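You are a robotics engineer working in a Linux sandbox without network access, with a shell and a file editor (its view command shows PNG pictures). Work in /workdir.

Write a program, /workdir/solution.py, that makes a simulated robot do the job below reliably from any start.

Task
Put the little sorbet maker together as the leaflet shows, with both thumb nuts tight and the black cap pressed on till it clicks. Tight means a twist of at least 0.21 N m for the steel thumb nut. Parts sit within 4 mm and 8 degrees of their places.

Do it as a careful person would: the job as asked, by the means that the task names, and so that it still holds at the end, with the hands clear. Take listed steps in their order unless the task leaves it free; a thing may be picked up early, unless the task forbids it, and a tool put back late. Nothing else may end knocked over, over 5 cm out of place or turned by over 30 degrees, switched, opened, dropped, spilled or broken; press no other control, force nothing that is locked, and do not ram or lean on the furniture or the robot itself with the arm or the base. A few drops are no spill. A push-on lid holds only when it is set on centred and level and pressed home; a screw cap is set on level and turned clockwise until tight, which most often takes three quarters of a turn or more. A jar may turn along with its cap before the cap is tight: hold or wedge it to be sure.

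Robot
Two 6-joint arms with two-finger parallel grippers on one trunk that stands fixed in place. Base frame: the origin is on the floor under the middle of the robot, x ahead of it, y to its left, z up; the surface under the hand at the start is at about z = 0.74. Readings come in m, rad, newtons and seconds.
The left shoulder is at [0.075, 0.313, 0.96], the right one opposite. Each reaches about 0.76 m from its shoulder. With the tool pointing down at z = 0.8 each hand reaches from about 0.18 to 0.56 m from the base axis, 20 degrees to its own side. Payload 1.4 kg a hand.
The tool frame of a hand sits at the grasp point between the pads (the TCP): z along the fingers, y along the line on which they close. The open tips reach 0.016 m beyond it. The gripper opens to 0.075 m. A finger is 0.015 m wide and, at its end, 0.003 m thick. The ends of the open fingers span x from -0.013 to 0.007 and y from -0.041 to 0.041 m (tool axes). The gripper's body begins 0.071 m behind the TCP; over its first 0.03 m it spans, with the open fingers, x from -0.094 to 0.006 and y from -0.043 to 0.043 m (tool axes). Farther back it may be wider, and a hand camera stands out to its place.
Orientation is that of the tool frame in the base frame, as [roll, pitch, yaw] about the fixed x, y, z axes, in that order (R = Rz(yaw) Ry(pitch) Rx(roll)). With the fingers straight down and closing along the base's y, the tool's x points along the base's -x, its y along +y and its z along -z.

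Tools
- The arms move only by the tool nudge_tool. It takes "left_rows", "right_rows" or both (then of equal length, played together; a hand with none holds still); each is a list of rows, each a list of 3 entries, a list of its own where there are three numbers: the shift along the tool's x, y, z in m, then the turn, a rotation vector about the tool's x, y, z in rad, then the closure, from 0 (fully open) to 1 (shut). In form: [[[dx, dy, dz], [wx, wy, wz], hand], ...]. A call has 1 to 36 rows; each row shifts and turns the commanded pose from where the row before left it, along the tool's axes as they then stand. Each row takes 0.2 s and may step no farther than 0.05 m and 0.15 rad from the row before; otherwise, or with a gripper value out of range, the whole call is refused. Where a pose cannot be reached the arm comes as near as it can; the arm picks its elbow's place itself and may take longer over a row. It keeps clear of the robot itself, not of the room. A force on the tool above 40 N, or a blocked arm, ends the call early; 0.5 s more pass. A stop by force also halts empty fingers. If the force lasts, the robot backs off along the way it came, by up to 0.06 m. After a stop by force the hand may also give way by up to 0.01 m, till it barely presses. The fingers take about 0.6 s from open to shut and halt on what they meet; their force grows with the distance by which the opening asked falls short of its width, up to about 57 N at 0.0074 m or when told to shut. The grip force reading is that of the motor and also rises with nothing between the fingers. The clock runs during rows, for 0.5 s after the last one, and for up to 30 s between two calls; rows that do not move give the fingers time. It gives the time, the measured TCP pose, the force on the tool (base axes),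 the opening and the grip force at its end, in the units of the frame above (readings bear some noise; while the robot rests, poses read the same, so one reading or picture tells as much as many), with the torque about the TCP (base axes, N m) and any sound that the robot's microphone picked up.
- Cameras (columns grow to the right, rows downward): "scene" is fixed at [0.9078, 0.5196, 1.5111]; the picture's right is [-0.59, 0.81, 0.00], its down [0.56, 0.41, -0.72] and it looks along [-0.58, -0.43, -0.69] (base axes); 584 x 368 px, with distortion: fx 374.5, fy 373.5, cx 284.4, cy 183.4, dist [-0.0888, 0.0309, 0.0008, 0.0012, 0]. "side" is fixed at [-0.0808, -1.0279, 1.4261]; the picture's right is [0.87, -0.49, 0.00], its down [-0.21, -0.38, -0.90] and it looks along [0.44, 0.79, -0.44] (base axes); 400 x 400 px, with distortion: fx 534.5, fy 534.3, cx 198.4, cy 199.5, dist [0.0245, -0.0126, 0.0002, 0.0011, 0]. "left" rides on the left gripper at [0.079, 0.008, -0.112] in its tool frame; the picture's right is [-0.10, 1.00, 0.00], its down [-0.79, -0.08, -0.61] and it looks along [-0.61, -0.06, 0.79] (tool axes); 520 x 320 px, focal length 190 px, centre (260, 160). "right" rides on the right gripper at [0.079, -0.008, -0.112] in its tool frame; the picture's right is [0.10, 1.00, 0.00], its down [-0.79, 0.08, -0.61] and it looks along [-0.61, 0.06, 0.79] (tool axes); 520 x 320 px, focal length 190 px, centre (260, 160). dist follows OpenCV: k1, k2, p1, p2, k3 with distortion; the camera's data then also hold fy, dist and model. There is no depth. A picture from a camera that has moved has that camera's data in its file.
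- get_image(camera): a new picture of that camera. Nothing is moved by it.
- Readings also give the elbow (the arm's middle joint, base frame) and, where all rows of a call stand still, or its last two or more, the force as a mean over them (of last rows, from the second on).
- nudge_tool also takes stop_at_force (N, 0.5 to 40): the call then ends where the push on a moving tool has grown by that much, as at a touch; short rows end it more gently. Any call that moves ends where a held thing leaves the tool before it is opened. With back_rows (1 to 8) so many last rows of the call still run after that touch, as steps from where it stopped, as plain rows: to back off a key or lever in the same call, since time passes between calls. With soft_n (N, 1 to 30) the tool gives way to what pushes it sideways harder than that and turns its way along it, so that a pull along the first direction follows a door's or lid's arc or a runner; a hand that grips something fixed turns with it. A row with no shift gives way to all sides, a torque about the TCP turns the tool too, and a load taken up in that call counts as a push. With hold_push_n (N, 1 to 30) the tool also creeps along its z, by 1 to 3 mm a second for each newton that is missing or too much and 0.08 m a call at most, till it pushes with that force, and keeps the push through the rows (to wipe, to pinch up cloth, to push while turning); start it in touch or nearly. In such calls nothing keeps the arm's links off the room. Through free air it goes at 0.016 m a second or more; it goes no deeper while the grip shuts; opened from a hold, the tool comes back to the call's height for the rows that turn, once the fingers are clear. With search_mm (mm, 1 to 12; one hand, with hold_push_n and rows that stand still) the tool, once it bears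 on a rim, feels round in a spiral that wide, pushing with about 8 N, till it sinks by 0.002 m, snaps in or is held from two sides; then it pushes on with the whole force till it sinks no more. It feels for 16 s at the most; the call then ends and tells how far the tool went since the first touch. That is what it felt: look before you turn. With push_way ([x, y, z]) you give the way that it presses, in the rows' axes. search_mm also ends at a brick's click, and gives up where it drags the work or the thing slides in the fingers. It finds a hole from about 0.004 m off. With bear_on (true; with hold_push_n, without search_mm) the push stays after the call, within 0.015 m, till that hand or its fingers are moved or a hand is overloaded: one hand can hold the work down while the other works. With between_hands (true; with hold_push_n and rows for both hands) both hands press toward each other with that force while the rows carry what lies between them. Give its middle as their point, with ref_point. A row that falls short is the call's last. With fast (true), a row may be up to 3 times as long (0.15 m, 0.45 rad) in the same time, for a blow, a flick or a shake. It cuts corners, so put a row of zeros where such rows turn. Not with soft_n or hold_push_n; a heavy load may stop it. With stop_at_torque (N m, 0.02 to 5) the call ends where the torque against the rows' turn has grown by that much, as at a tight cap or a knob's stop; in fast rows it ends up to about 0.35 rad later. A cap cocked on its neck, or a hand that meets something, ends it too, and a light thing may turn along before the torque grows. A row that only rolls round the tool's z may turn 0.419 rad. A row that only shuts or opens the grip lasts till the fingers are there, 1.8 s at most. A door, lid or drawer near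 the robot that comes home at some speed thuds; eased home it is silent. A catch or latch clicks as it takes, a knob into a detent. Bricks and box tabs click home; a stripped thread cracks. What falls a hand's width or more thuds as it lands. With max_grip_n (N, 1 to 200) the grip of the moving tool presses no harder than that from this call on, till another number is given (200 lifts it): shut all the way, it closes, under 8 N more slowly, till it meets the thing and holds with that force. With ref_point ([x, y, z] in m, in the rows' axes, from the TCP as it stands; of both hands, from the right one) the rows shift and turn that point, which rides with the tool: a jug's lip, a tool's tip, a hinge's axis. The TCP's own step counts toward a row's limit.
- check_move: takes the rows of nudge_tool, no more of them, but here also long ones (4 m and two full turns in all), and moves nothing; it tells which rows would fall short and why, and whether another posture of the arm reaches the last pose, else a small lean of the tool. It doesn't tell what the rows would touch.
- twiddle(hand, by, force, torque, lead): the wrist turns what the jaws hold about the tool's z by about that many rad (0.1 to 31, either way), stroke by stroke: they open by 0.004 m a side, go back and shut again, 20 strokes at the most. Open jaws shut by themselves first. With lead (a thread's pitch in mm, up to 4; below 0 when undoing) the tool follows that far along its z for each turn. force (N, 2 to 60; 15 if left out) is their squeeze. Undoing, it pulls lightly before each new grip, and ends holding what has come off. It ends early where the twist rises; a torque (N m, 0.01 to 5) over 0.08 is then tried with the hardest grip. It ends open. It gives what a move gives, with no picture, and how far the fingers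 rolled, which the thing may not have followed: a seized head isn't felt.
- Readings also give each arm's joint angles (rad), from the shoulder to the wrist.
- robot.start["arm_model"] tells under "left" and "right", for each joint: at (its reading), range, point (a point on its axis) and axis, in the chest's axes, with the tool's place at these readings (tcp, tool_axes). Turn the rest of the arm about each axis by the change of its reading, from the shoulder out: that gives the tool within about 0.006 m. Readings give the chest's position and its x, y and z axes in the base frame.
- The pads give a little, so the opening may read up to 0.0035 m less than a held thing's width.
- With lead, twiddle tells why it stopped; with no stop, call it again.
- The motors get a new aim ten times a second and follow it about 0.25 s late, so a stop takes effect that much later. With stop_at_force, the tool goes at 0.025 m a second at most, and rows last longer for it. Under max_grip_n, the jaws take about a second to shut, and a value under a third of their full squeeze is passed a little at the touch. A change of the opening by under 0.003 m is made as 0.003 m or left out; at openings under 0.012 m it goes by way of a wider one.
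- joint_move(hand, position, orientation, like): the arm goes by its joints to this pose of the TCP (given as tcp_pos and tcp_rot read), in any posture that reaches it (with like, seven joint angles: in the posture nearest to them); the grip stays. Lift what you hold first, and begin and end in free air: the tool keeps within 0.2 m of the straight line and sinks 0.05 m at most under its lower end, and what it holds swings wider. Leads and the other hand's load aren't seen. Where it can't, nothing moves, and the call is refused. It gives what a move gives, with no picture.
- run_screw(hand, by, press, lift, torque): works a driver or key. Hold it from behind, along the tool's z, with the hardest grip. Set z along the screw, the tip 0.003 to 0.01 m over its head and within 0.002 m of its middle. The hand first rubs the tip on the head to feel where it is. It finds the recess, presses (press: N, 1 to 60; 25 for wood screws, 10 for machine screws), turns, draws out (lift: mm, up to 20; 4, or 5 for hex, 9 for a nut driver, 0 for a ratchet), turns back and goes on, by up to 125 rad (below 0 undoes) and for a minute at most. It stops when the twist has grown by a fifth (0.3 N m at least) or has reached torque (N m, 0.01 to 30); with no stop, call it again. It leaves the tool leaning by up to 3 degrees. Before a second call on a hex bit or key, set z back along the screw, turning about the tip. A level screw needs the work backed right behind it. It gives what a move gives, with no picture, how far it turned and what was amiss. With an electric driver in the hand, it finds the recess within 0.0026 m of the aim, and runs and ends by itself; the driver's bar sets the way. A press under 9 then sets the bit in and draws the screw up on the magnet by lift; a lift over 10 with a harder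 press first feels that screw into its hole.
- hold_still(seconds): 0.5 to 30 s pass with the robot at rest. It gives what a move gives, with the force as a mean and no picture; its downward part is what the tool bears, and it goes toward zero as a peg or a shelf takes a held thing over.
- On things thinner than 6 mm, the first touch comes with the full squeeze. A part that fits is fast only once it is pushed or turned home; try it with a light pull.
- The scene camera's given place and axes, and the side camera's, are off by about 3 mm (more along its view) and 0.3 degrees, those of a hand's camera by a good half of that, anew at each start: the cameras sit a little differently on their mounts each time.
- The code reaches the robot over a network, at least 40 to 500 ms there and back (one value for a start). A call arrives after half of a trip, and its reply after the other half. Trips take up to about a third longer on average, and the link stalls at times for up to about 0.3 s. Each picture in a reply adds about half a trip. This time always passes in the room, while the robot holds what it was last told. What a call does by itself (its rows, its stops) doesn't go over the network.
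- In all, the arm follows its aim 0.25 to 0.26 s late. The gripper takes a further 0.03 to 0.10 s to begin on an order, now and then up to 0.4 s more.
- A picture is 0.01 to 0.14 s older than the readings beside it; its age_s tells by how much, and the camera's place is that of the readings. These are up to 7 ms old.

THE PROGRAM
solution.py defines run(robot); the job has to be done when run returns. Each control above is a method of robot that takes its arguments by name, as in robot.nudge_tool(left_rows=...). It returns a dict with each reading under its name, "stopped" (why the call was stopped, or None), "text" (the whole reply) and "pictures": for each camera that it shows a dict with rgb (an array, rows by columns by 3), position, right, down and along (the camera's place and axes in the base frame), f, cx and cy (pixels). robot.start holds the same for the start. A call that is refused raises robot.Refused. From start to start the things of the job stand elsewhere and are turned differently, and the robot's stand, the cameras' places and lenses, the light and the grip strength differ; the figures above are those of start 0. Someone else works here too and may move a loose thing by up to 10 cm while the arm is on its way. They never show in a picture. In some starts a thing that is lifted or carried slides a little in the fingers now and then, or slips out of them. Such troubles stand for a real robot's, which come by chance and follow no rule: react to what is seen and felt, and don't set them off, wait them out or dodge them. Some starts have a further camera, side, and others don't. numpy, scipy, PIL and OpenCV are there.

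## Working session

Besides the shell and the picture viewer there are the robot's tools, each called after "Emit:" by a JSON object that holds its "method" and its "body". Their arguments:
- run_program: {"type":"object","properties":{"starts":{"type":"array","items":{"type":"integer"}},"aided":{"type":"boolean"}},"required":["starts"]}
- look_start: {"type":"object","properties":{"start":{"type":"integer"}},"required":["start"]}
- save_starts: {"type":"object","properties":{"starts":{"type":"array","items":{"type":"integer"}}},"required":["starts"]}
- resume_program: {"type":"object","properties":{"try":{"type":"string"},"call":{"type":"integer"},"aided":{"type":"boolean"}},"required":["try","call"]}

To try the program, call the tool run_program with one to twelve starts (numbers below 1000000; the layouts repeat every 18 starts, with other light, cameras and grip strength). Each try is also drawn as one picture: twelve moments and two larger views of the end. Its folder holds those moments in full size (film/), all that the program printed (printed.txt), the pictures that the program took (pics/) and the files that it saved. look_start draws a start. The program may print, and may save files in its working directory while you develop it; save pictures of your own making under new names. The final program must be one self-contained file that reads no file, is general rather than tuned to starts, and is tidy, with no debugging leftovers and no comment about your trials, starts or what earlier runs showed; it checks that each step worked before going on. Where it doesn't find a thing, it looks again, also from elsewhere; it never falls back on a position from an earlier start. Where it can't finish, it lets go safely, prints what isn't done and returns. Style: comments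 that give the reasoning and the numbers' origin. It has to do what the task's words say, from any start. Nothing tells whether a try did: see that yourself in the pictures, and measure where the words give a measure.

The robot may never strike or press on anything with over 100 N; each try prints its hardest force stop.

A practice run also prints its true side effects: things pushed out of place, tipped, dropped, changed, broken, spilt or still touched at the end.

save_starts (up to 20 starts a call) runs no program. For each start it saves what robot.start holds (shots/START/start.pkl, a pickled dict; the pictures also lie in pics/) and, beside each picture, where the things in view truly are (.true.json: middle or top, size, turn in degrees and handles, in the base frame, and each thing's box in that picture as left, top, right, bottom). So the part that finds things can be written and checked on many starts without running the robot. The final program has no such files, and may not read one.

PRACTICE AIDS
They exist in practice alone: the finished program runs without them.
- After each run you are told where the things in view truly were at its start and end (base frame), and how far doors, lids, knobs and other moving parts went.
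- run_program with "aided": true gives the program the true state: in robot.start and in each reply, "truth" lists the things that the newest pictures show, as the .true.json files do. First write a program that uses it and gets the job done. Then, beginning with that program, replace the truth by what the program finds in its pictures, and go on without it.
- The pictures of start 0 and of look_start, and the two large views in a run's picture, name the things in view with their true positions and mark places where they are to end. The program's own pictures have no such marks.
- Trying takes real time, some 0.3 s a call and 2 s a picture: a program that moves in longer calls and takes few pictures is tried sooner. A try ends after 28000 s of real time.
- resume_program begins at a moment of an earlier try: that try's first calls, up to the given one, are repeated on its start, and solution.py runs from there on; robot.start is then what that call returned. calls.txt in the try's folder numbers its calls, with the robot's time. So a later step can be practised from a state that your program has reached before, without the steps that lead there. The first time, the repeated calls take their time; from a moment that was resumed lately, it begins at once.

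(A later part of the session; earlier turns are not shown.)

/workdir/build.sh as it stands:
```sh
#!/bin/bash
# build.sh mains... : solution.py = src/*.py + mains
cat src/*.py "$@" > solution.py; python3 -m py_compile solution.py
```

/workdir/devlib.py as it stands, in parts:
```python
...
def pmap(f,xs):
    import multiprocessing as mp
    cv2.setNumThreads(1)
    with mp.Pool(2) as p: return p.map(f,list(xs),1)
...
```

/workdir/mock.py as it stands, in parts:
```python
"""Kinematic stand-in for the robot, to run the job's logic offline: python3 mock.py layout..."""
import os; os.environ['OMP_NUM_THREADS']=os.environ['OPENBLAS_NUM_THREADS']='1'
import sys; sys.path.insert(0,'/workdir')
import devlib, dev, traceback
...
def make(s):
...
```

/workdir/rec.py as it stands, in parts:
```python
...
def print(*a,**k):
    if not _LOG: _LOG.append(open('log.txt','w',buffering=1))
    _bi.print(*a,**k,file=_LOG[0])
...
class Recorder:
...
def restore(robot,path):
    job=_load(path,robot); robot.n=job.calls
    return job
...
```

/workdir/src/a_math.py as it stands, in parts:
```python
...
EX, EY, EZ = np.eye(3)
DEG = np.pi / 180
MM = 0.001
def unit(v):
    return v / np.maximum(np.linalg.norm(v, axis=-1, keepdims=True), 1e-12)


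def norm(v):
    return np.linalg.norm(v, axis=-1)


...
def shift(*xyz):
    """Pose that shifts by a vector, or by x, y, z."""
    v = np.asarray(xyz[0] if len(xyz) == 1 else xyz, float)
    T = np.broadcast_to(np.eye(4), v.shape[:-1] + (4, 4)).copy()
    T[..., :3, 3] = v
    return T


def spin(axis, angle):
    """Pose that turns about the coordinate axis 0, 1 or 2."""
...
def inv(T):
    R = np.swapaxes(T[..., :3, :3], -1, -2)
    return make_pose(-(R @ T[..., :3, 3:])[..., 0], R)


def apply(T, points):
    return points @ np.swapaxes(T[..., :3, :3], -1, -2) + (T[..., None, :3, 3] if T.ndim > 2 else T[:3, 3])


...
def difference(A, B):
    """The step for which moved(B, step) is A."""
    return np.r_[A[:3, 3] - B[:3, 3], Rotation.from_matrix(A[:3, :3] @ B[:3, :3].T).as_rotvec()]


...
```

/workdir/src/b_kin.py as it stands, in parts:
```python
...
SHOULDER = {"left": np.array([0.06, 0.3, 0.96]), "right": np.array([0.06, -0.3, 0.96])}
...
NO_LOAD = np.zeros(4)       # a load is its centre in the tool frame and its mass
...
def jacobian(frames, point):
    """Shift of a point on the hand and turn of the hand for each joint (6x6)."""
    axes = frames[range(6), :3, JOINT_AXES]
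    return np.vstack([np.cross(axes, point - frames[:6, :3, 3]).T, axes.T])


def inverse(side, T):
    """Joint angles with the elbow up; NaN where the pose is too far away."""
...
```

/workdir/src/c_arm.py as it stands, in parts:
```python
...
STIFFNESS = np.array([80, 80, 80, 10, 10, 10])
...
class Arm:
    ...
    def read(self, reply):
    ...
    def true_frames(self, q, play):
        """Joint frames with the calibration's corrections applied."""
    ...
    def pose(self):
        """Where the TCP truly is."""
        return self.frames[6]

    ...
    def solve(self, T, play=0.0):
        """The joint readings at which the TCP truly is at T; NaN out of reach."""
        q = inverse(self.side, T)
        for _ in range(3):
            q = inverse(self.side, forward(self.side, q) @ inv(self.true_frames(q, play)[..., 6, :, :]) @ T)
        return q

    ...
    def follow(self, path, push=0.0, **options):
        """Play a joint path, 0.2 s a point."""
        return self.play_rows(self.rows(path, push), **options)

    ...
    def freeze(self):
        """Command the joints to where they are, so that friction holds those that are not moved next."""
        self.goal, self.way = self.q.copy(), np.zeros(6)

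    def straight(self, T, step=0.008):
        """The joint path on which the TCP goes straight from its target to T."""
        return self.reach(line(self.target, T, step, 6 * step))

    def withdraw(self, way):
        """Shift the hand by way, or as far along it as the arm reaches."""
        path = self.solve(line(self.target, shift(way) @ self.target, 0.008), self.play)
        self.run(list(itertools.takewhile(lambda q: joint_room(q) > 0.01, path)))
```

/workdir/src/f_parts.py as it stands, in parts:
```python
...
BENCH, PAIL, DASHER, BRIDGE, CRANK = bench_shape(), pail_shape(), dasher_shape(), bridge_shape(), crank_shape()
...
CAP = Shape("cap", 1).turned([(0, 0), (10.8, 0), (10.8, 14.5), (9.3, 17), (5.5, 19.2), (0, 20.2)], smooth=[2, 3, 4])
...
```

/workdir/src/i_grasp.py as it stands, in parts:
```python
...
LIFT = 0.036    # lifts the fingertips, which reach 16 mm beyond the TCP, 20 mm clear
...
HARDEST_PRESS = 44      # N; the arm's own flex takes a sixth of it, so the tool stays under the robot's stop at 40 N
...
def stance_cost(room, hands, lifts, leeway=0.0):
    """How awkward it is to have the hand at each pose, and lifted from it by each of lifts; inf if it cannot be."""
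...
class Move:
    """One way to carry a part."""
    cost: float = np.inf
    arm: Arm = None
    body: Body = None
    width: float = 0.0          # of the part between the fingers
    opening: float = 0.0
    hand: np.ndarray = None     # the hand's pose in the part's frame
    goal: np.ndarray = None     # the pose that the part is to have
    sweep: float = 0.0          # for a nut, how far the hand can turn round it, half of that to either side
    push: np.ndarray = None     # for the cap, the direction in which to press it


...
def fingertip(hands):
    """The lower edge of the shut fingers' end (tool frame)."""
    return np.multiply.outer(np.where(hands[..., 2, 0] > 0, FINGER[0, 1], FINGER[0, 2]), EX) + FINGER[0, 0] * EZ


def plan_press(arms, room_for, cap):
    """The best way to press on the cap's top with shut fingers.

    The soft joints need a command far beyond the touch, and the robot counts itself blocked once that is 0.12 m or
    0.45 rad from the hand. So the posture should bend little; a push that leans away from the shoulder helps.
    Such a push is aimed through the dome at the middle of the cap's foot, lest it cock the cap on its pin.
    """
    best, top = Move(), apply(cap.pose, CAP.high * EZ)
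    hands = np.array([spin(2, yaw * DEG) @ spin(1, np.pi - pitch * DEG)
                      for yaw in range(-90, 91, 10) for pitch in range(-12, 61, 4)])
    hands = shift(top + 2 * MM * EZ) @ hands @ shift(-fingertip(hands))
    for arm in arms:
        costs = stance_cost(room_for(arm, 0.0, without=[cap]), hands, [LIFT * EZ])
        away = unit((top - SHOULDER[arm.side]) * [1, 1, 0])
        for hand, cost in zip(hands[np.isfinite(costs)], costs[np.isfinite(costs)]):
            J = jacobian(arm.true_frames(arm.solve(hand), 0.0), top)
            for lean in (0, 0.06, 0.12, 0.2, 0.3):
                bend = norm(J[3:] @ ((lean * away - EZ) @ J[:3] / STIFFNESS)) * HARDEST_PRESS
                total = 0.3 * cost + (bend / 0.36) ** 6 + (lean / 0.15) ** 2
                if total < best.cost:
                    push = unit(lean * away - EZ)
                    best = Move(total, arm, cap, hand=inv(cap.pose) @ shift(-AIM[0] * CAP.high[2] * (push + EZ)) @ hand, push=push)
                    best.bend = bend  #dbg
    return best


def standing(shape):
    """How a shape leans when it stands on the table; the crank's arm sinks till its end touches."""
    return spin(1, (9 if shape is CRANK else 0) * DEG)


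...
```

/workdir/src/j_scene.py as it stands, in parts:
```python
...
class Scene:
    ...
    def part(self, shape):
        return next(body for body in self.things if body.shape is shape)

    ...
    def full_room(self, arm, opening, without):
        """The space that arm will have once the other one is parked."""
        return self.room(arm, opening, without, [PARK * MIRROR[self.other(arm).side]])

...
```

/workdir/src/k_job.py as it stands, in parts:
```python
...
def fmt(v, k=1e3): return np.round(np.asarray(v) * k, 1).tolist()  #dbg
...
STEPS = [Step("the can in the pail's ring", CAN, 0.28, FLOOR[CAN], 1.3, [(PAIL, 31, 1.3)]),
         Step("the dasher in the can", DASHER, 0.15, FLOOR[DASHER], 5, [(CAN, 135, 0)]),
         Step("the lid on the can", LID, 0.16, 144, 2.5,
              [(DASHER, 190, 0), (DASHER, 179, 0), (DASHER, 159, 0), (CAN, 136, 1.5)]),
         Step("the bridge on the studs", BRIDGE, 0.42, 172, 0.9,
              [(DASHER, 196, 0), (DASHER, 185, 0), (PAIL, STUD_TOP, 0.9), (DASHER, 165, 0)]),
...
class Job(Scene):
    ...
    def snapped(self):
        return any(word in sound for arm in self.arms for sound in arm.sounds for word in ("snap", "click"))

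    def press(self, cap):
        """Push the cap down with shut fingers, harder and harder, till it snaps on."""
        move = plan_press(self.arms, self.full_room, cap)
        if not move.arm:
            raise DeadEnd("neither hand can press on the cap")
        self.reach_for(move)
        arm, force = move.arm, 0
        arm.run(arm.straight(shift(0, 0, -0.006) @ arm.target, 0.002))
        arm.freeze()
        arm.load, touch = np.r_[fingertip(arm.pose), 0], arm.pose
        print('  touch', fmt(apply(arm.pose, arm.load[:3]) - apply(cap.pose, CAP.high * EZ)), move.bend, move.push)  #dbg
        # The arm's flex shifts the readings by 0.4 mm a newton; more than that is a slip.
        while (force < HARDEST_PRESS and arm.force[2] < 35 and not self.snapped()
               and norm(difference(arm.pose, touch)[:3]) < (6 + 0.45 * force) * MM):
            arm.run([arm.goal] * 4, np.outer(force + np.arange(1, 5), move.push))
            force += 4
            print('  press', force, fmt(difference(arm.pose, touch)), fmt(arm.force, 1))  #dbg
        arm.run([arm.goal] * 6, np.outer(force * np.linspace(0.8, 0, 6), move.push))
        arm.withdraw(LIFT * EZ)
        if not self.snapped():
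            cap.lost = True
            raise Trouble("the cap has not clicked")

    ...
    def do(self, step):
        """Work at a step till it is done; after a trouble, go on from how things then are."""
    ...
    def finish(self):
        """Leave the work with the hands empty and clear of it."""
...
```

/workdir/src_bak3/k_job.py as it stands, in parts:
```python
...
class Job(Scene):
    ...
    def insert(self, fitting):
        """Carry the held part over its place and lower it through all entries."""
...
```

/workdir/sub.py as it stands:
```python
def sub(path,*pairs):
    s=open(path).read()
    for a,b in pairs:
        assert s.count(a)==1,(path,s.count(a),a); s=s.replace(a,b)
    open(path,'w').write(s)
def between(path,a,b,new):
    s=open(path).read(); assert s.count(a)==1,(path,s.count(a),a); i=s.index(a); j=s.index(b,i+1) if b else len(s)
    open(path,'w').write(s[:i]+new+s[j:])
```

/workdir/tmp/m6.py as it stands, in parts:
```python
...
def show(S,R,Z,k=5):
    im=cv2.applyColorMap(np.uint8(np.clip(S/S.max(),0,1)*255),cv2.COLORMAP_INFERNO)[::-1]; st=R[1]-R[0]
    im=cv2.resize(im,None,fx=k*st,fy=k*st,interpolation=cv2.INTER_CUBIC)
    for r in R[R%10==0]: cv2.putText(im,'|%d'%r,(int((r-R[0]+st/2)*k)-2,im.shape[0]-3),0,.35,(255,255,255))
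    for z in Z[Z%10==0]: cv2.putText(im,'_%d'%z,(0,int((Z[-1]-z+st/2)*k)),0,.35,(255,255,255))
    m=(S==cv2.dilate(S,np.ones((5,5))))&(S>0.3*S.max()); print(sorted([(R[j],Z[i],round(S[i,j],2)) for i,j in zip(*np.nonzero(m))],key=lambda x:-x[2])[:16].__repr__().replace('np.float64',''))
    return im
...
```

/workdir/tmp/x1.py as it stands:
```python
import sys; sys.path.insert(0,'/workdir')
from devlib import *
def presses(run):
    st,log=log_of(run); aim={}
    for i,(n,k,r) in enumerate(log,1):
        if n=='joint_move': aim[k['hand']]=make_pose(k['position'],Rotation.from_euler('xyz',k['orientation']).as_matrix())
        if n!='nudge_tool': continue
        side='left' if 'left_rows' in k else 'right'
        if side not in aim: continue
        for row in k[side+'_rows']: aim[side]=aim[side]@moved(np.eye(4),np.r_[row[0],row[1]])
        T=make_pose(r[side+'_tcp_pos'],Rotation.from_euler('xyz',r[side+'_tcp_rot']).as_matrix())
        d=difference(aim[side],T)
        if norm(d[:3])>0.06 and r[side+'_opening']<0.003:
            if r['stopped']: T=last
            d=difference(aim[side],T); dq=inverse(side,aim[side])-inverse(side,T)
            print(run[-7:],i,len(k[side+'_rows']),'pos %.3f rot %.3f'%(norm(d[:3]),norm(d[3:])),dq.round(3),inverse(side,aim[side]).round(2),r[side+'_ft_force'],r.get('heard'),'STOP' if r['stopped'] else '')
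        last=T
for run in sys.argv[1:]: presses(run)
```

```bash
cd /workdir && cp src_bak8/i_grasp.py src/i_grasp.py && cat > tmp/x4.py <<'E'
import os; os.environ['OMP_NUM_THREADS']='1'
import sys; sys.path.insert(0,'/workdir')
from mock import *
def one(s):
    J,R,out=make(s)
    for step in STEPS:
        b=[b for b in J.things if b.shape is step.shape and b not in J.assembled][0]; b.base=J.part(PAIL); b.expected=step.seats[0]; b.pose=b.base.pose@b.expected; J.assembled.append(b)
    cap=J.part(CAP); top=apply(cap.pose, CAP.high * EZ)
    yp=[(yaw,pitch) for yaw in range(-90, 91, 10) for pitch in range(-12, 81, 4)]
    hands = np.array([spin(2, yaw * DEG) @ spin(1, np.pi - pitch * DEG) for yaw,pitch in yp])
    hands = shift(top + 2 * MM * EZ) @ hands @ shift(-fingertip(hands))
    o='%2d top %s'%(s,top.round(3))
    for arm in J.arms:
        costs = stance_cost(J.full_room(arm, 0.0, without=[cap]), hands, [LIFT * EZ])
        away = unit((top - SHOULDER[arm.side]) * [1, 1, 0])
        o+='\n    %s r %.3f'%(arm.side[0],norm((top - SHOULDER[arm.side])[:2]))
        for lean in (0,0.06,0.12,0.2):
            best=(0,)
            for k in np.flatnonzero(costs<8):
                Jc = jacobian(arm.true_frames(arm.solve(hands[k]), 0.0), top)
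                e=np.abs((lean * away - EZ) @ Jc[:3] / STIFFNESS)
                F=(np.array([.18,.18,.18,.27,.27,.27])/np.maximum(e,1e-9))
                best=max(best,(round(min(F.min(),45),1),-round(costs[k],1),int(F.argmin()),yp[k]))
            o+=' | '+str(best).replace('np.float64','')
    return o
print('\n'.join(pmap(one,list(range(18)))))
E
python3 tmp/x4.py 2>&1 | cut -c1-200
```

```text
 0 top [ 0.396 -0.025  0.964]
    l r 0.468 | ((32.8), (-0.1), 1, (10, 44)) | ((32.8), (-0.1), 1, (10, 44)) | ((32.9), (-0.1), 1, (0, 52)) | ((32.9), (-0.1), 1, (0, 52))
    r r 0.434 | ((35.4), (-0.1), 1, (90, 44)) | ((35.3), (-0.1), 1, (90, 44)) | ((35.3), (-0.1), 1, (90, 44)) | ((35.4), (-0.1), 1, (0, 52))
 1 top [ 0.478 -0.023  0.964]
    l r 0.528 | ((29.4), (-0.1), 1, (-90, 52)) | ((29.3), (-0.1), 1, (10, 52)) | ((29.4), (-0.1), 1, (10, 56)) | ((29.3), (-0.1), 1, (-90, 52))
    r r 0.502 | ((30.2), (-0.2), 1, (90, 48)) | ((30.2), (-0.2), 1, (90, 48)) | ((30.3), (-0.4), 1, (80, 56)) | ((30.3), (-0.2), 1, (-10, 60))
 2 top [0.493 0.086 0.964]
    l r 0.483 | ((32.2), (-0.1), 1, (-80, 48)) | ((32.1), (-0.1), 1, (-80, 48)) | ((32.1), (-0.1), 1, (20, 52)) | ((32.2), (-0.1), 4, (-70, 56))
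    r r 0.580 | ((25.8), (-0.3), 3, (-10, 60)) | ((26.2), (-0.4), 1, (-10, 64)) | ((26.2), (-0.4), 4, (-10, 64)) | ((26.4), (-1.5), 1, (-10, 76))
 3 top [ 0.419 -0.087  0.964]
    l r 0.527 | ((29.2), (-0.2), 1, (10, 48)) | ((29.2), (-0.2), 1, (0, 52)) | ((29.3), (-0.5), 1, (0, 56)) | ((29.2), (-0.2), 1, (-90, 56))
    r r 0.417 | ((36.9), (-0.2), 1, (90, 40)) | ((37.0), (-0.1), 1, (80, 44)) | ((37.0), (-0.1), 1, (80, 44)) | ((36.9), (-0.1), 4, (-20, 44))
 4 top [0.415 0.058 0.965]
    l r 0.429 | ((36.6), (-0.1), 1, (20, 40)) | ((36.6), (-0.1), 1, (20, 40)) | ((36.6), (-0.1), 1, (10, 44)) | ((36.6), (-0.1), 1, (10, 44))
    r r 0.504 | ((30.0), (-0.2), 1, (-10, 48)) | ((30.0), (-0.2), 1, (-10, 48)) | ((30.1), (-0.1), 1, (90, 52)) | ((30.2), (-0.1), 1, (90, 56))
 5 top [ 0.414 -0.051  0.964]
    l r 0.499 | ((30.7), (-0.1), 1, (10, 48)) | ((30.6), (-0.1), 1, (10, 48)) | ((30.7), (-0.1), 1, (-90, 52)) | ((30.8), (-0.1), 1, (-90, 56))
    r r 0.433 | ((35.8), (-0.2), 1, (90, 40)) | ((35.8), (-0.1), 1, (80, 44)) | ((36.0), (-0.1), 1, (80, 48)) | ((35.9), (-0.1), 1, (80, 48))
 6 top [ 0.445 -0.12   0.964]
    l r 0.569 | ((25.7), (-0.4), 3, (0, 52)) | ((26.4), (-0.2), 1, (0, 56)) | ((26.5), (-0.2), 1, (0, 60)) | ((26.7), (-0.5), 1, (0, 68))
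    r r 0.425 | ((37.0), (-0.1), 1, (80, 40)) | ((37.0), (-0.1), 1, (-20, 44)) | ((37.0), (-0.1), 1, (70, 44)) | ((37.0), (-0.2), 1, (90, 40))
 7 top [0.466 0.06  0.964]
    l r 0.471 | ((33.6), (-0.1), 1, (20, 44)) | ((33.8), (-0.1), 1, (-80, 48)) | ((33.7), (-0.1), 1, (-80, 48)) | ((33.7), (-0.1), 1, (10, 52))
    r r 0.543 | ((27.6), (-0.2), 1, (90, 52)) | ((27.7), (-1.7), 1, (-10, 60)) | ((27.7), (-0.2), 1, (90, 60)) | ((27.6), (-0.2), 1, (90, 56))
 8 top [0.356 0.058 0.964]
    l r 0.382 | ((40.6), (-0.1), 1, (-90, 40)) | ((40.5), (-0.1), 1, (-90, 40)) | ((40.5), (-0.1), 1, (-90, 40)) | ((40.5), (-0.1), 1, (-80, 44))
    r r 0.464 | ((33.2), (-0.1), 1, (0, 44)) | ((33.2), (-0.1), 4, (0, 48)) | ((33.1), (-0.1), 1, (10, 48)) | ((33.3), (-0.1), 1, (90, 52))
 9 top [ 0.322 -0.034  0.965]
    l r 0.424 | ((36.2), (-0.1), 1, (0, 44)) | ((36.1), (-0.1), 1, (0, 44)) | ((36.1), (-0.1), 1, (0, 44)) | ((36.1), (-0.1), 1, (0, 44))
    r r 0.374 | ((41.8), (-0.5), 1, (-70, -8)) | ((41.8), (-1.0), 1, (-60, -8)) | ((41.8), (-0.1), 1, (90, 40)) | ((41.8), (-1.0), 1, (-80, -12))
10 top [ 0.409 -0.148  0.964]
    l r 0.568 | ((26.8), (-0.3), 1, (0, 56)) | ((26.9), (-0.9), 1, (0, 60)) | ((26.8), (-0.3), 1, (0, 56)) | ((26.8), (-0.3), 1, (0, 56))
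    r r 0.381 | ((41.4), (-0.1), 1, (80, 36)) | ((41.4), (-0.1), 1, (70, 40)) | ((41.4), (-0.1), 1, (70, 40)) | ((41.4), (-0.1), 1, (70, 40))
11 top [0.469 0.007 0.964]
    l r 0.503 | ((31.1), (-0.1), 1, (-90, 48)) | ((31.1), (-0.1), 1, (-90, 48)) | ((31.1), (-0.1), 1, (10, 52)) | ((31.1), (-0.1), 1, (-80, 56))
    r r 0.511 | ((29.5), (-0.2), 1, (90, 52)) | ((29.5), (-0.2), 4, (90, 52)) | ((29.5), (-0.1), 1, (-10, 56)) | ((29.5), (-0.1), 1, (-10, 56))
12 top [0.479 0.017 0.964]
    l r 0.506 | ((30.0), (-0.2), 1, (-90, 48)) | ((29.9), (-0.1), 1, (20, 48)) | ((30.1), (-0.1), 1, (-80, 56)) | ((30.1), (-0.2), 1, (10, 60))
    r r 0.525 | ((29.6), (-0.1), 1, (90, 52)) | ((29.6), (-0.1), 1, (90, 52)) | ((29.6), (-0.1), 1, (90, 52)) | ((29.5), (-0.5), 1, (80, 56))
13 top [ 0.507 -0.003  0.964]
    l r 0.540 | ((28.4), (-0.2), 1, (-90, 52)) | ((28.3), (-0.2), 1, (20, 52)) | ((28.3), (-0.1), 1, (-80, 56)) | ((28.5), (-0.4), 1, (-80, 64))
    r r 0.537 | ((28.6), (-0.2), 1, (90, 52)) | ((28.5), (-0.1), 1, (80, 52)) | ((28.6), (-0.1), 1, (80, 56)) | ((28.7), (-0.2), 1, (80, 60))
14 top [0.421 0.02  0.965]
    l r 0.457 | ((34.7), (-0.1), 1, (-90, 44)) | ((34.7), (-0.1), 1, (-90, 44)) | ((34.6), (-0.1), 1, (-90, 44)) | ((34.7), (-0.1), 1, (-80, 52))
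    r r 0.483 | ((31.1), (-0.1), 1, (90, 44)) | ((31.3), (-0.2), 1, (90, 52)) | ((31.3), (-0.2), 4, (90, 52)) | ((31.2), (-0.1), 1, (90, 48))
15 top [0.486 0.012 0.964]
    l r 0.514 | ((29.9), (-0.2), 1, (-90, 48)) | ((29.8), (-0.1), 1, (20, 48)) | ((30.0), (-0.1), 1, (-80, 56)) | ((30.0), (-0.1), 1, (-80, 56))
    r r 0.529 | ((29.2), (-0.1), 1, (90, 52)) | ((29.2), (-0.1), 1, (90, 52)) | ((29.2), (-0.5), 1, (-10, 56)) | ((29.2), (-0.2), 1, (80, 60))
16 top [ 0.421 -0.171  0.964]
    l r 0.594 | ((21.5), (-0.6), 3, (-10, 56)) | ((23.8), (-0.6), 3, (-10, 56)) | ((25.5), (-0.6), 1, (-10, 56)) | ((25.4), (-0.1), 1, (-90, 56))
    r r 0.383 | ((40.6), (-0.3), 1, (-50, 36)) | ((40.6), (-0.1), 1, (70, 40)) | ((40.6), (-0.1), 1, (70, 40)) | ((40.6), (-0.1), 1, (70, 40))
17 top [0.451 0.021 0.964]
    l r 0.480 | ((31.8), (-0.1), 4, (-90, 48)) | ((31.7), (-0.1), 4, (-90, 48)) | ((31.8), (-0.1), 1, (-80, 52)) | ((31.8), (-0.1), 1, (-80, 52))
    r r 0.506 | ((30.4), (-0.1), 1, (90, 48)) | ((30.5), (-0.1), 1, (90, 52)) | ((30.5), (-0.1), 1, (90, 52)) | ((30.4), (-0.1), 1, (-10, 52))
```

```bash
cd /workdir && cat sub.py; grep -h "^cap .*width 0" runs/02[2-7]_*/log.txt | cut -c1-70 | sort | uniq -c | sort -k8 | head -50; grep -n "HARDEST_PRESS\|\.push\|\.bend" src/*.py mock.py | cut -c1-140
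```

```text
def sub(path,*pairs):
    s=open(path).read()
    for a,b in pairs:
        assert s.count(a)==1,(path,s.count(a),a); s=s.replace(a,b)
    open(path,'w').write(s)
def between(path,a,b,new):
    s=open(path).read(); assert s.count(a)==1,(path,s.count(a),a); i=s.index(a); j=s.index(b,i+1) if b else len(s)
    open(path,'w').write(s[:i]+new+s[j:])
      1 cap left 0.5 width 0.0 pitch 12 False sweep 0 t 1063.9
      1 cap right 0.5 width 0.0 pitch 12 False sweep 0 t 1109.0
      1 cap right 0.5 width 0.0 pitch 12 False sweep 0 t 1164.8
      1 cap right 0.7 width 0.0 pitch 12 False sweep 0 t 1229.2
      1 cap right 0.7 width 0.0 pitch 12 False sweep 0 t 1441.4
      1 cap left 1.4 width 0.0 pitch 16 False sweep 0 t 1164.1
      1 cap right 1.3 width 0.0 pitch 16 False sweep 0 t 1238.7
      1 cap left 1.2 width 0.0 pitch 16 False sweep 0 t 1259.3
      1 cap right 1.3 width 0.0 pitch 16 False sweep 0 t 1307.9
      1 cap right 1.1 width 0.0 pitch 16 False sweep 0 t 1369.6
      1 cap right 1.4 width 0.0 pitch 16 False sweep 0 t 1399.6
      1 cap right 1.4 width 0.0 pitch 16 False sweep 0 t 1518.7
      1 cap left 1.4 width 0.0 pitch 16 False sweep 0 t 1706.8
      1 cap left 1.4 width 0.0 pitch 16 False sweep 0 t 1818.0
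      1 cap left 2.2 width 0.0 pitch 20 False sweep 0 t 1116.2
      1 cap left 3.5 width 0.0 pitch 24 False sweep 0 t 1297.2
      1 cap left 3.5 width 0.0 pitch 24 False sweep 0 t 1328.4
      1 cap left 3.6 width 0.0 pitch 24 False sweep 0 t 1357.3
      1 cap left 4.8 width 0.0 pitch 28 False sweep 0 t 1213.7
      1 cap left 4.7 width 0.0 pitch 28 False sweep 0 t 1331.7
      1 cap left 5.8 width 0.0 pitch 28 False sweep 0 t 1387.2
      1 cap left 6.0 width 0.0 pitch 28 False sweep 0 t 1440.0
      1 cap left 6.3 width 0.0 pitch 28 False sweep 0 t 1484.8
      1 cap left 6.2 width 0.0 pitch 28 False sweep 0 t 1520.5
      1 cap left 6.2 width 0.0 pitch 28 False sweep 0 t 1564.4
      1 cap left 6.3 width 0.0 pitch 28 False sweep 0 t 1595.0
      1 cap left 6.2 width 0.0 pitch 28 False sweep 0 t 1602.8
      1 cap right 5.5 width 0.0 pitch 28 False sweep 0 t 1620.9
      1 cap left 6.2 width 0.0 pitch 28 False sweep 0 t 1642.4
      1 cap right 5.5 width 0.0 pitch 28 False sweep 0 t 1674.9
      1 cap left 6.2 width 0.0 pitch 28 False sweep 0 t 1679.0
      1 cap left 6.3 width 0.0 pitch 28 False sweep 0 t 1768.2
      1 cap left 6.5 width 0.0 pitch 28 False sweep 0 t 1774.9
      1 cap right 5.4 width 0.0 pitch 28 False sweep 0 t 2112.2
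      1 cap right 12.5 width 0.0 pitch 32 False sweep 0 t 1283.0
      1 cap right 14.5 width 0.0 pitch 32 False sweep 0 t 1301.8
      1 cap right 14.3 width 0.0 pitch 32 False sweep 0 t 1333.9
      1 cap right 13.1 width 0.0 pitch 32 False sweep 0 t 1719.8
      1 cap right 0.5 width 0.0 pitch 8 False sweep 0 t 1214.3
      1 cap right 0.4 width 0.0 pitch 8 False sweep 0 t 1309.5
      1 cap right 0.4 width 0.0 pitch 8 False sweep 0 t 1319.8
src/e_shape.py:12:        self.walls, self.discs, self.bends, self.blocks, self.pinches, self.spots = [], [], [], [], [], {}
src/e_shape.py:57:                self.bends.append((points, np.cross(EZ, out), np.array(normals)))
src/e_shape.py:100:        for ring, along, normals in self.bends:
src/i_grasp.py:12:HARDEST_PRESS = 44      # N; the arm's own flex takes a sixth of it, so the tool stays under the robot's stop at 40 N
src/i_grasp.py:167:                bend = norm(J[3:] @ ((lean * away - EZ) @ J[:3] / STIFFNESS)) * HARDEST_PRESS
src/i_grasp.py:171:                    best.bend = bend  #dbg
src/k_job.py:551:        print('  touch', fmt(apply(arm.pose, arm.load[:3]) - apply(cap.pose, CAP.high * EZ)), move.bend, move.push)  #dbg
src/k_job.py:553:        while (force < HARDEST_PRESS and arm.force[2] < 35 and not self.snapped()
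src/k_job.py:555:            arm.run([arm.goal] * 4, np.outer(force + np.arange(1, 5), move.push))
src/k_job.py:558:        arm.run([arm.goal] * 6, np.outer(force * np.linspace(0.8, 0, 6), move.push))
mock.py:10:        s.J=J; s.cmd={a.side:forward(a.side,a.q) for a in J.arms}; s.open={h:.075 for h in s.cmd}; s.t=0; s.calls=s.rows=s.pics=0
mock.py:24:        s.stack=[f.name for f in traceback.extract_stack()]; s.pushes=s.pushes+1 if s.stack[-5:-3].count('press') or (s.stack[-5]
mock.py:31:        return s.reply(heard='snap' if s.pushes==6 else None)
mock.py:33:        s.calls+=1; s.t+=.9; s.stack=[]; s.pushes=0; s.cmd[hand]=make_pose(position,Rotation.from_euler('xyz',orientation).as_mat
```

```bash
cd /workdir && cat > tmp/x5.py <<'E'
import os; os.environ['OMP_NUM_THREADS']='1'
import sys; sys.path.insert(0,'/workdir')
from mock import *
def one(s):
    J,R,out=make(s)
    for step in STEPS:
        b=[b for b in J.things if b.shape is step.shape and b not in J.assembled][0]; b.base=J.part(PAIL); b.expected=step.seats[0]; b.pose=b.base.pose@b.expected; J.assembled.append(b)
    cap=J.part(CAP); top=apply(cap.pose, CAP.high * EZ)
    yp=[(yaw,pitch) for yaw in range(-90, 91, 10) for pitch in range(-12, 61, 4)]
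    hands = np.array([spin(2, yaw * DEG) @ spin(1, np.pi - pitch * DEG) for yaw,pitch in yp])
    hands = shift(top + 2 * MM * EZ) @ hands @ shift(-fingertip(hands))
    o='%2d top %s'%(s,top.round(3))
    arm=min(J.arms,key=lambda a:norm(top-SHOULDER[a.side]))
    costs = stance_cost(J.full_room(arm, 0.0, without=[cap]), hands, [LIFT * EZ])
    for p in range(-4,61,8):
        best=None
        for k in np.flatnonzero(costs<50):
            if yp[k][1]!=p: continue
            q=arm.solve(hands[k]); e=-jacobian(arm.true_frames(q, 0.0), top)[2]/STIFFNESS*30
            key=np.abs(e[3:]).max()+0.02*costs[k]
            if best is None or key<best[0]: best=(key,yp[k],round(costs[k],2),e.round(3),q.round(2))
        if best: o+='\n    %s %s %s %s'%best[1:]
    return o
print('\n'.join(pmap(one,[13,12,0,9])))
E
python3 tmp/x5.py 2>&1 | cut -c1-200; python3 tmp/x1.py 030_start120 031_start120 | cut -c1-170 | head -30
```

```text
13 top [ 0.507 -0.003  0.964]
    (0, 36) 0.34 [0.002 0.192 0.126 0.269 0.109 0.   ] [ 0.66  0.73 -0.7   0.99 -0.37  0.57]
    (80, 44) 0.16 [ 0.002  0.191  0.127  0.269 -0.193 -0.   ] [ 0.44  0.7  -0.59  0.92  0.61 -0.78]
    (-20, 52) 0.22 [0.002 0.189 0.126 0.251 0.271 0.   ] [ 0.77  0.7  -0.54  0.89 -0.79  0.92]
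    (90, 60) 0.22 [ 0.002  0.187  0.126  0.252 -0.321 -0.   ] [ 0.35  0.67 -0.41  0.75  0.96 -0.93]
12 top [0.479 0.017 0.964]
    (-50, 28) 0.3 [-0.002  0.184  0.12   0.221  0.034 -0.   ] [-0.56  0.7  -0.67  1.09 -0.16  0.26]
    (-80, 36) 0.22 [-0.002  0.183  0.12   0.214  0.146 -0.   ] [-0.48  0.69 -0.63  1.11 -0.5   0.8 ]
    (20, 44) 0.17 [-0.002  0.181  0.121  0.214 -0.224  0.   ] [-0.74  0.66 -0.54  1.06  0.65 -0.96]
    (20, 52) 0.13 [-0.002  0.18   0.125  0.246 -0.275  0.   ] [-0.79  0.58 -0.36  0.87  0.78 -0.95]
    (20, 60) 0.14 [-0.002  0.178  0.128  0.272 -0.312  0.   ] [-0.83  0.53 -0.19  0.67  0.92 -0.9 ]
 0 top [ 0.396 -0.025  0.964]
    (-10, 20) 0.74 [0.001 0.155 0.103 0.08  0.037 0.   ] [ 0.72  0.56 -0.5   1.26 -0.3   0.86]
    (-20, 28) 0.37 [0.001 0.155 0.107 0.104 0.112 0.   ] [ 0.78  0.51 -0.41  1.22 -0.47  1.07]
    (-20, 36) 0.19 [0.001 0.154 0.111 0.135 0.181 0.   ] [ 0.83  0.45 -0.28  1.11 -0.61  1.1 ]
    (90, 44) 0.12 [ 0.001  0.153  0.123  0.227 -0.217  0.   ] [ 0.51  0.31 -0.03  0.82  0.63 -0.92]
    (-10, 52) 0.15 [0.001 0.151 0.127 0.266 0.263 0.   ] [ 0.93  0.25  0.12  0.65 -0.81  0.88]
    (-10, 60) 0.23 [0.001 0.149 0.129 0.292 0.299 0.   ] [ 0.97  0.21  0.25  0.47 -0.94  0.84]
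 9 top [ 0.322 -0.034  0.965]
    (-70, -4) 1.01 [ 0.002  0.13   0.101  0.054 -0.147 -0.   ] [ 0.67  0.29 -0.08  1.31  0.06  1.82]
    (20, 12) 0.28 [ 0.002  0.131  0.096  0.015 -0.013  0.   ] [ 0.79  0.36 -0.21  1.2  -0.1   0.36]
    (-20, 20) 0.38 [0.002 0.131 0.1   0.047 0.045 0.   ] [ 0.85  0.31 -0.14  1.24 -0.33  1.1 ]
    (-10, 28) 0.17 [0.002 0.131 0.109 0.114 0.109 0.   ] [ 0.91  0.22 -0.    1.08 -0.44  0.96]
    (-10, 36) 0.14 [0.002 0.13  0.113 0.147 0.177 0.   ] [ 0.97  0.16  0.1   0.99 -0.57  0.99]
    (-10, 44) 0.13 [ 0.002  0.128  0.115  0.167  0.244 -0.   ] [ 1.04  0.12  0.19  0.9  -0.72  1.02]
    (0, 52) 0.11 [ 0.002  0.126  0.128  0.275  0.259 -0.   ] [ 1.08 -0.02  0.42  0.59 -0.78  0.79]
    (0, 60) 0.18 [ 0.002  0.124  0.129  0.297  0.297 -0.   ] [ 1.14 -0.06  0.54  0.43 -0.91  0.77]
tart120 53 4 pos 0.067 rot 0.216 [ 0.002  0.095  0.046  0.074 -0.029 -0.005] [-0.61  0.79 -0.6   1.16  0.15 -0.4 ] [-5.5, 4.0, 11.9] None 
tart120 54 2 pos 0.076 rot 0.241 [ 0.     0.108  0.051  0.081 -0.031 -0.006] [-0.61  0.8  -0.6   1.17  0.15 -0.4 ] [-1.1, 1.1, 16.4] None 
tart120 55 2 pos 0.084 rot 0.264 [ 0.001  0.113  0.07   0.079 -0.037 -0.004] [-0.61  0.81 -0.59  1.18  0.15 -0.4 ] [-2.4, 1.5, 17.2] None 
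tart120 56 2 pos 0.091 rot 0.289 [ 0.002  0.125  0.073  0.088 -0.039 -0.005] [-0.61  0.83 -0.58  1.19  0.14 -0.4 ] [-3.3, 2.4, 18.8] snap 
tart120 50 4 pos 0.075 rot 0.253 [-0.     0.09   0.068  0.094 -0.028 -0.002] [-0.62  0.8  -0.61  1.21  0.16 -0.39] [-5.9, 4.0, 11.9] None 
tart120 51 2 pos 0.084 rot 0.289 [ 0.001  0.103  0.073  0.111 -0.032 -0.002] [-0.62  0.81 -0.61  1.23  0.15 -0.39] [1.2, -1.6, 18.0] None 
tart120 52 2 pos 0.093 rot 0.324 [ 0.001  0.119  0.074  0.13  -0.035 -0.002] [-0.62  0.83 -0.6   1.24  0.15 -0.39] [0.9, -0.3, 19.2] None 
tart120 53 2 pos 0.100 rot 0.351 [ 0.002  0.126  0.085  0.138 -0.038 -0.   ] [-0.62  0.84 -0.59  1.25  0.15 -0.39] [-2.5, 1.6, 19.3] snap 
tart120 54 2 pos 0.107 rot 0.384 [ 0.001  0.142  0.08   0.159 -0.042  0.   ] [-0.62  0.85 -0.58  1.27  0.14 -0.39] [1.1, -1.5, 22.4] None 
tart120 55 2 pos 0.115 rot 0.412 [ 0.003  0.146  0.098  0.165 -0.046  0.001] [-0.62  0.86 -0.57  1.28  0.14 -0.39] [-3.4, 2.6, 21.6] None 
tart120 56 2 pos 0.120 rot 0.438 [ 0.     0.151  0.104  0.18  -0.049 -0.001] [-0.62  0.88 -0.56  1.3   0.14 -0.39] [-4.0, 3.1, 21.5] None 
tart120 57 2 pos 0.128 rot 0.472 [ 0.001  0.163  0.113  0.194 -0.052 -0.001] [-0.62  0.89 -0.56  1.31  0.13 -0.39] [1.3, -1.4, 27.1] None 
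tart120 58 2 pos 0.136 rot 0.509 [-0.001  0.18   0.111  0.216 -0.055 -0.001] [-0.62  0.9  -0.55  1.33  0.13 -0.39] [3.7, -2.4, 30.8] None 
tart120 59 2 pos 0.145 rot 0.544 [-0.001  0.193  0.118  0.231 -0.059 -0.001] [-0.62  0.91 -0.54  1.34  0.13 -0.39] [2.7, -3.1, 6.4] None STOP
tart120 78 4 pos 0.069 rot 0.221 [ 0.003  0.097  0.045  0.078  0.013 -0.   ] [-0.56  0.77 -0.56  1.13 -0.14  0.25] [1.6, -0.6, 16.6] None 
tart120 79 2 pos 0.077 rot 0.245 [0.005 0.108 0.053 0.085 0.012 0.003] [-0.56  0.78 -0.56  1.14 -0.13  0.25] [-5.6, 4.6, 13.8] None 
tart120 80 2 pos 0.085 rot 0.270 [0.002 0.113 0.072 0.085 0.014 0.001] [-0.56  0.8  -0.55  1.15 -0.13  0.25] [-0.2, 0.3, 18.6] None 
tart120 81 2 pos 0.093 rot 0.298 [0.003 0.128 0.073 0.097 0.016 0.003] [-0.56  0.81 -0.54  1.16 -0.13  0.25] [-2.9, 2.3, 19.6] None 
tart120 82 2 pos 0.099 rot 0.317 [0.001 0.137 0.079 0.101 0.017 0.002] [-0.56  0.82 -0.54  1.16 -0.13  0.25] [0.1, -0.5, 22.9] None 
tart120 83 2 pos 0.106 rot 0.338 [0.001 0.144 0.091 0.104 0.02  0.003] [-0.56  0.83 -0.53  1.17 -0.12  0.25] [-5.1, 3.7, 21.5] None 
tart120 84 2 pos 0.111 rot 0.362 [0.002 0.152 0.094 0.116 0.022 0.002] [-0.56  0.84 -0.52  1.18 -0.12  0.25] [-0.9, 0.9, 25.6] None 
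tart120 85 2 pos 0.118 rot 0.391 [0.001 0.168 0.089 0.134 0.022 0.004] [-0.56  0.86 -0.51  1.19 -0.12  0.25] [-2.6, 1.3, 25.9] None 
tart120 86 2 pos 0.126 rot 0.415 [0.002 0.175 0.104 0.135 0.026 0.003] [-0.56  0.87 -0.51  1.2  -0.12  0.25] [-3.1, 2.6, 27.8] None 
tart120 87 2 pos 0.134 rot 0.444 [0.002 0.187 0.112 0.144 0.028 0.003] [-0.56  0.88 -0.5   1.21 -0.12  0.25] [1.0, 0.2, 3.3] None STOP
tart120 105 4 pos 0.062 rot 0.179 [-0.002  0.092  0.044  0.042 -0.023 -0.007] [-0.62  0.77 -0.57  1.11  0.16 -0.4 ] [-7.5, 5.7, 11.9] None 
tart120 106 2 pos 0.070 rot 0.202 [ 0.001  0.105  0.049  0.048 -0.027 -0.006] [-0.62  0.78 -0.56  1.11  0.15 -0.4 ] [-0.5, 1.0, 17.0] None 
tart120 107 2 pos 0.078 rot 0.222 [ 0.001  0.111  0.064  0.046 -0.031 -0.007] [-0.62  0.79 -0.55  1.12  0.15 -0.4 ] [-4.2, 3.1, 16.8] None 
tart120 108 2 pos 0.085 rot 0.245 [ 0.002  0.124  0.069  0.052 -0.034 -0.009] [-0.62  0.8  -0.55  1.12  0.15 -0.4 ] [-2.6, 1.6, 20.7] None 
tart120 109 2 pos 0.091 rot 0.267 [ 0.002  0.14   0.062  0.063 -0.037 -0.008] [-0.62  0.81 -0.54  1.13  0.14 -0.4 ] [-2.4, 1.8, 22.4] None 
tart120 110 2 pos 0.099 rot 0.291 [ 0.002  0.153  0.065  0.071 -0.041 -0.009] [-0.62  0.83 -0.53  1.13  0.14 -0.4 ] [-5.5, 3.4, 21.2] None 
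```

```bash
cd /workdir && python3 - <<'E'
from sub import *
sub('src/i_grasp.py',
("""HARDEST_PRESS = 44      # N; the arm's own flex takes a sixth of it, so the tool stays under the robot's stop at 40 N
""","""HARDEST_PRESS = 44      # N; the arm's own flex takes a sixth of it, so the tool stays under the robot's stop at 40 N
# The robot counts itself blocked, and stops pushing, once a joint rests farther than this from its command (rad).
MOST_LAG = np.array([0.18, 0.18, 0.18, 0.27, 0.27, 0.27])
"""),
("""    push: np.ndarray = None     # for the cap, the direction in which to press it
""","""    force: float = 0.0          # for the cap, the hardest press that the arm can keep up
"""))
between('src/i_grasp.py','def plan_press(','def standing(','''def plan_press(arms, room_for, cap):
    """The best way to press on the cap with shut fingers; straight down, as a slanting push cocks it on its pin.

    The soft joints need a command far beyond the touch, so the posture should give them short levers.
    """
    best, top = Move(), apply(cap.pose, CAP.high * EZ)
    leans = np.array([spin(2, yaw * DEG) @ spin(1, np.pi - pitch * DEG)
                      for yaw in range(-90, 91, 10) for pitch in range(-12, 61, 4)])
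    for arm in arms:
        # Friction makes the fingertip come down about a millimetre farther out than it is sent.
        aim = top + 1.2 * MM * unit((SHOULDER[arm.side] - top) * [1, 1, 0])
        hands = shift(aim + 2 * MM * EZ) @ leans @ shift(-fingertip(leans))
        costs = stance_cost(room_for(arm, 0.0, without=[cap]), hands, [LIFT * EZ])
        for hand, cost in zip(hands[np.isfinite(costs)], costs[np.isfinite(costs)]):
            # The share of each joint's greatest lag that one newton takes.
            shares = np.abs(jacobian(arm.true_frames(arm.solve(hand), 0.0), top)[2]) / STIFFNESS / MOST_LAG
            cost += ((60 * shares) ** 4).sum()
            if cost < best.cost:
                best = Move(cost, arm, cap, hand=inv(cap.pose) @ hand, force=min(1 / shares.max(), HARDEST_PRESS))
    return best


''')
between('src/k_job.py','''        arm, force = move.arm, 0
        arm.run(arm.straight(shift(0, 0, -0.006)''','''        if not self.snapped():
            cap.lost = True''','''        arm, force, stopped = move.arm, 0, None
        arm.run(arm.straight(shift(0, 0, -0.006) @ arm.target, 0.002))
        arm.freeze()
        arm.load, touch = np.r_[fingertip(arm.pose), 0], arm.pose
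        print('  touch', fmt(apply(arm.pose, arm.load[:3]) - apply(cap.pose, CAP.high * EZ)), round(move.force, 1))  #dbg
        # The force grows slowly to what the arm can keep up; a stiffer cap then gets one short shove.
        for forces in [*np.linspace(0, move.force, 33)[1:].reshape(8, 4), [min(1.3 * move.force, HARDEST_PRESS)]]:
            # The arm's flex shifts the readings by 0.45 mm a newton; more than that is a slip.
            if stopped or self.snapped() or norm(difference(arm.pose, touch)[:3]) > (6 + 0.5 * force) * MM:
                break
            stopped, force = arm.follow([arm.goal] * len(forces), np.outer(forces, -EZ)), forces[-1]
            print('  press', round(force), fmt(difference(arm.pose, touch)), fmt(arm.force, 1), (inverse(arm.side, arm.aim) - arm.q).round(3))  #dbg
        if not stopped:
            arm.run([arm.goal] * 6, np.outer(force * np.linspace(0.8, 0, 6), -EZ))
        arm.load = NO_LOAD
        arm.withdraw(LIFT * EZ)
''')
E
cat > exp2.py <<'E'
def run(robot):
    robot=Recorder(robot); job=self=restore(robot,'/workdir/runs/027_start120/state_6crank.pkl')
    job.square_up=lambda: True
    press=job.press; n=[0]; follow=Arm.follow; plan=plan_press
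    def leaning(cap):
        lean,out=eval(open('/workdir/tmp/aims.txt').read())[min(n[0],2)]; n[0]+=1; print('AIM',lean,out)
        def f(arm,path,push=0.0,**o):
            if np.ndim(push)==2: push=push-lean*push[:,2:]*unit((cap.position-SHOULDER[arm.side])*[1,1,0])
            return follow(arm,path,push,**o)
        def p(*a):
            m=plan(*a); m.hand=inv(cap.pose)@shift(out*MM*unit((cap.position-SHOULDER[m.arm.side])*[1,1,0]))@cap.pose@m.hand; return m
        Arm.follow=f; globals()['plan_press']=p
        try: press(cap)
        finally: Arm.follow=follow
    job.press=leaning
    try:
        job.do(STEPS[7])
    except Exception: print(_tb.format_exc())
    job.finish()
    for l in open('log.txt'):
        if any(w in l for w in ('AIM','touch','snap','Error','press','width 0','Trouble','>>')): _bi.print(l.strip()[:170])
E
echo "[(0.3,1.2),(0,0),(0,0)]" > tmp/aims.txt; ./build.sh rec.py exp2.py; python3 mock.py 13 9 | cut -c1-250; grep -h "width 0\|touch" tmp/mock13.txt tmp/mock9.txt
```

```text
13 can 38 | dasher 86 | lid 138 | bridge 196 | nut 448 | nut 696 | crank 745 | cap 857 calls 312 rows 3339 pics 79 cpu 54
 9 can 42 | dasher 95 | lid 144 | bridge 193 | nut 439 | nut 675 | crank 723 | cap 821 calls 293 rows 3215 pics 79 cpu 62
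cap right 38.4 width 0.0 pitch 40 False sweep 0 t 801.5
  touch [-0.9, -0.8, -4.0] 28.2
cap right 6.1 width 0.0 pitch 12 False sweep 0 t 774.5
  touch [-0.6, -1.1, -4.0] 41.1
```

```bash
cd /workdir && python3 - <<'E'
from sub import *
sub('src/k_job.py',("""        arm.load = NO_LOAD
        arm.withdraw(LIFT * EZ)
""","""        arm.withdraw(LIFT * EZ)
"""))
E
./build.sh rec.py exp2.py
```

```text
(no output)
```

Emit:
{"method": "resume_program", "body": {"try": "027_start120", "call": 457}}

```text
start 120: the program ran to its end; ended at 1650 s after 128 calls; force stops 0; side effects: none; picture: runs/033_start120/film.png
truly, at the start (base frame, m): little sorbet pail middle [0.479, 0.015, 0.838], turned -10.0 degrees; little cream can middle [0.542, -0.178, 0.807], turned -107.0 degrees; little dasher middle [0.538, -0.321, 0.838], turned 91.0 degrees; can lid middle [0.405, -0.173, 0.753], turned -108.0 degrees; iron bridge middle [0.565, 0.277, 0.766], turned -90.0 degrees; little crank middle [0.505, 0.251, 0.781], turned -118.0 degrees; steel thumb nut middle [0.5, 0.395, 0.757], turned -15.0 degrees; steel thumb nut middle [0.432, 0.241, 0.757], turned 55.0 degrees; shaft cap middle [0.354, 0.288, 0.75], turned 70.0 degrees; brass column middle [0.418, 0.495, 0.79], turned -90.0 degrees; roof knob middle [0.418, 0.54, 0.763], turned -90.0 degrees; feeder flower middle [0.418, 0.58, 0.763], turned -90.0 degrees
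truly, at the end (base frame, m): little sorbet pail middle [0.479, 0.016, 0.838], turned -9.0 degrees; little cream can middle [0.48, 0.017, 0.821], turned -90.0 degrees; can lid middle [0.479, 0.016, 0.895], turned -108.0 degrees; iron bridge middle [0.479, 0.016, 0.917], turned 171.0 degrees; little crank middle [0.476, -0.018, 0.954], turned -96.0 degrees; steel thumb nut middle [0.576, 0.0, 0.932], turned -115.0 degrees; steel thumb nut middle [0.383, 0.032, 0.932], turned 5.0 degrees; shaft cap middle [0.479, 0.016, 0.952], turned 105.0 degrees; brass column middle [0.418, 0.495, 0.79], turned -90.0 degrees; feeder flower middle [0.418, 0.58, 0.763], turned -90.0 degrees; roof knob middle [0.418, 0.54, 0.763], turned -90.0 degrees; feeder flower middle [0.418, 0.625, 0.763], turned -90.0 degrees; feeder flower middle [0.418, 0.67, 0.763], turned -90.0 degrees; feeder flower middle [0.418, 0.715, 0.763], turned -90.0 degrees; feeder roof middle [0.538, 0.533, 0.757], turned -90.0 degrees
o far']
>> 1495.1 None ['stops so far: 1'] ['stops so far']
>> 1503.2 None ['stops so far: 1'] ['stops so far']
>> 1507.3 None ['stops so far: 1'] ['stops so far']
>> 1511.4 None ['stops so far: 1'] ['stops so far']
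[15]   >> 1530.0 None ['stops so far: 1'] ['stops so far']
>> 1531.1 None ['stops so far: 1'] ['stops so far']
>> 1538.5 None ['stops so far: 1'] ['stops so far']
>> 1547.7 None ['stops so far: 1'] ['stops so far']
>> 1552.3 None ['stops so far: 1'] ['stops so far']
>> 1560.8 None ['stops so far: 1'] ['stops so far']
>> 1561.9 None ['stops so far: 1'] ['stops so far']
>> 1569.4 None ['stops so far: 1'] ['stops so far']
>> 1578.5 None ['stops so far: 1'] ['stops so far']
>> 1582.7 None ['stops so far: 1'] ['stops so far']
[16]   >> 1601.8 None ['stops so far: 1'] ['stops so far']
>> 1603.0 None ['stops so far: 1'] ['stops so far']
>> 1610.5 None ['stops so far: 1'] ['stops so far']
AIM 0 0
cap left 27.9 width 0.0 pitch 28 False sweep 0 t 1610.5
>> 1618.4 None ['stops so far: 1'] ['stops so far']
[18]   >> 1621.6 None ['stops so far: 1'] ['stops so far']
>> 1622.6 None ['stops so far: 1'] ['stops so far']
[20]   >> 1625.6 None ['stops so far: 1'] ['stops so far']
>> 1627.3 None ['stops so far: 1'] ['stops so far']
>> 1629.0 None ['stops so far: 1'] ['stops so far']
touch [0.5, 0.7, 0.2] 29.2
>> 1630.6 None ['stops so far: 1'] ['stops so far']
press 4 [-0.7, -0.2, -0.2, 2.1, 1.6, -1.0] [7.2, -5.2, 7.1] [ 0.002  0.023  0.012  0.025 -0.008  0.   ]
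>> 1632.2 None ['stops so far: 1'] ['stops so far']
press 7 [-2.1, 0.7, -1.5, 6.3, 8.9, -1.6] [1.4, -0.9, 7.1] [ 0.001  0.045  0.024  0.046 -0.012  0.   ]
>> 1633.9 None ['stops so far: 1'] ['stops so far']
press 11 [-2.9, 0.1, -2.5, 7.1, 12.8, -2.6] [0.2, 0.4, 11.0] [ 0.002  0.066  0.039  0.071 -0.016  0.001]
>> 1635.6 None ['stops so far: 1'] ['stops so far']
press 15 [-3.4, 1.4, -3.4, 11.6, 17.0, -2.7] [-3.1, 2.3, 11.4] [ 0.001  0.088  0.052  0.094 -0.022 -0.   ]
>> 1637.2 None ['stops so far: 1'] ['stops so far']
press 18 [-4.4, 1.1, -4.4, 13.3, 20.7, -4.3] [1.0, -1.4, 18.0] [ 0.002  0.11   0.065  0.12  -0.027 -0.   ]
>> 1638.9 None ['heard: snap', 'stops so far: 1'] ['heard', 'stops so far']
press 22 [-4.9, 2.2, -6.0, 18.1, 26.8, -2.4] [-3.7, 2.0, 18.5] [ 0.001  0.129  0.082  0.14  -0.034  0.001]
>> 1640.9 None ['stops so far: 1'] ['stops so far']
>> 1642.9 None ['stops so far: 1'] ['stops so far']
>> 1649.1 None ['stops so far: 1'] ['stops so far']
>> 1650.1 None ['stops so far: 1'] ['stops so far']
```

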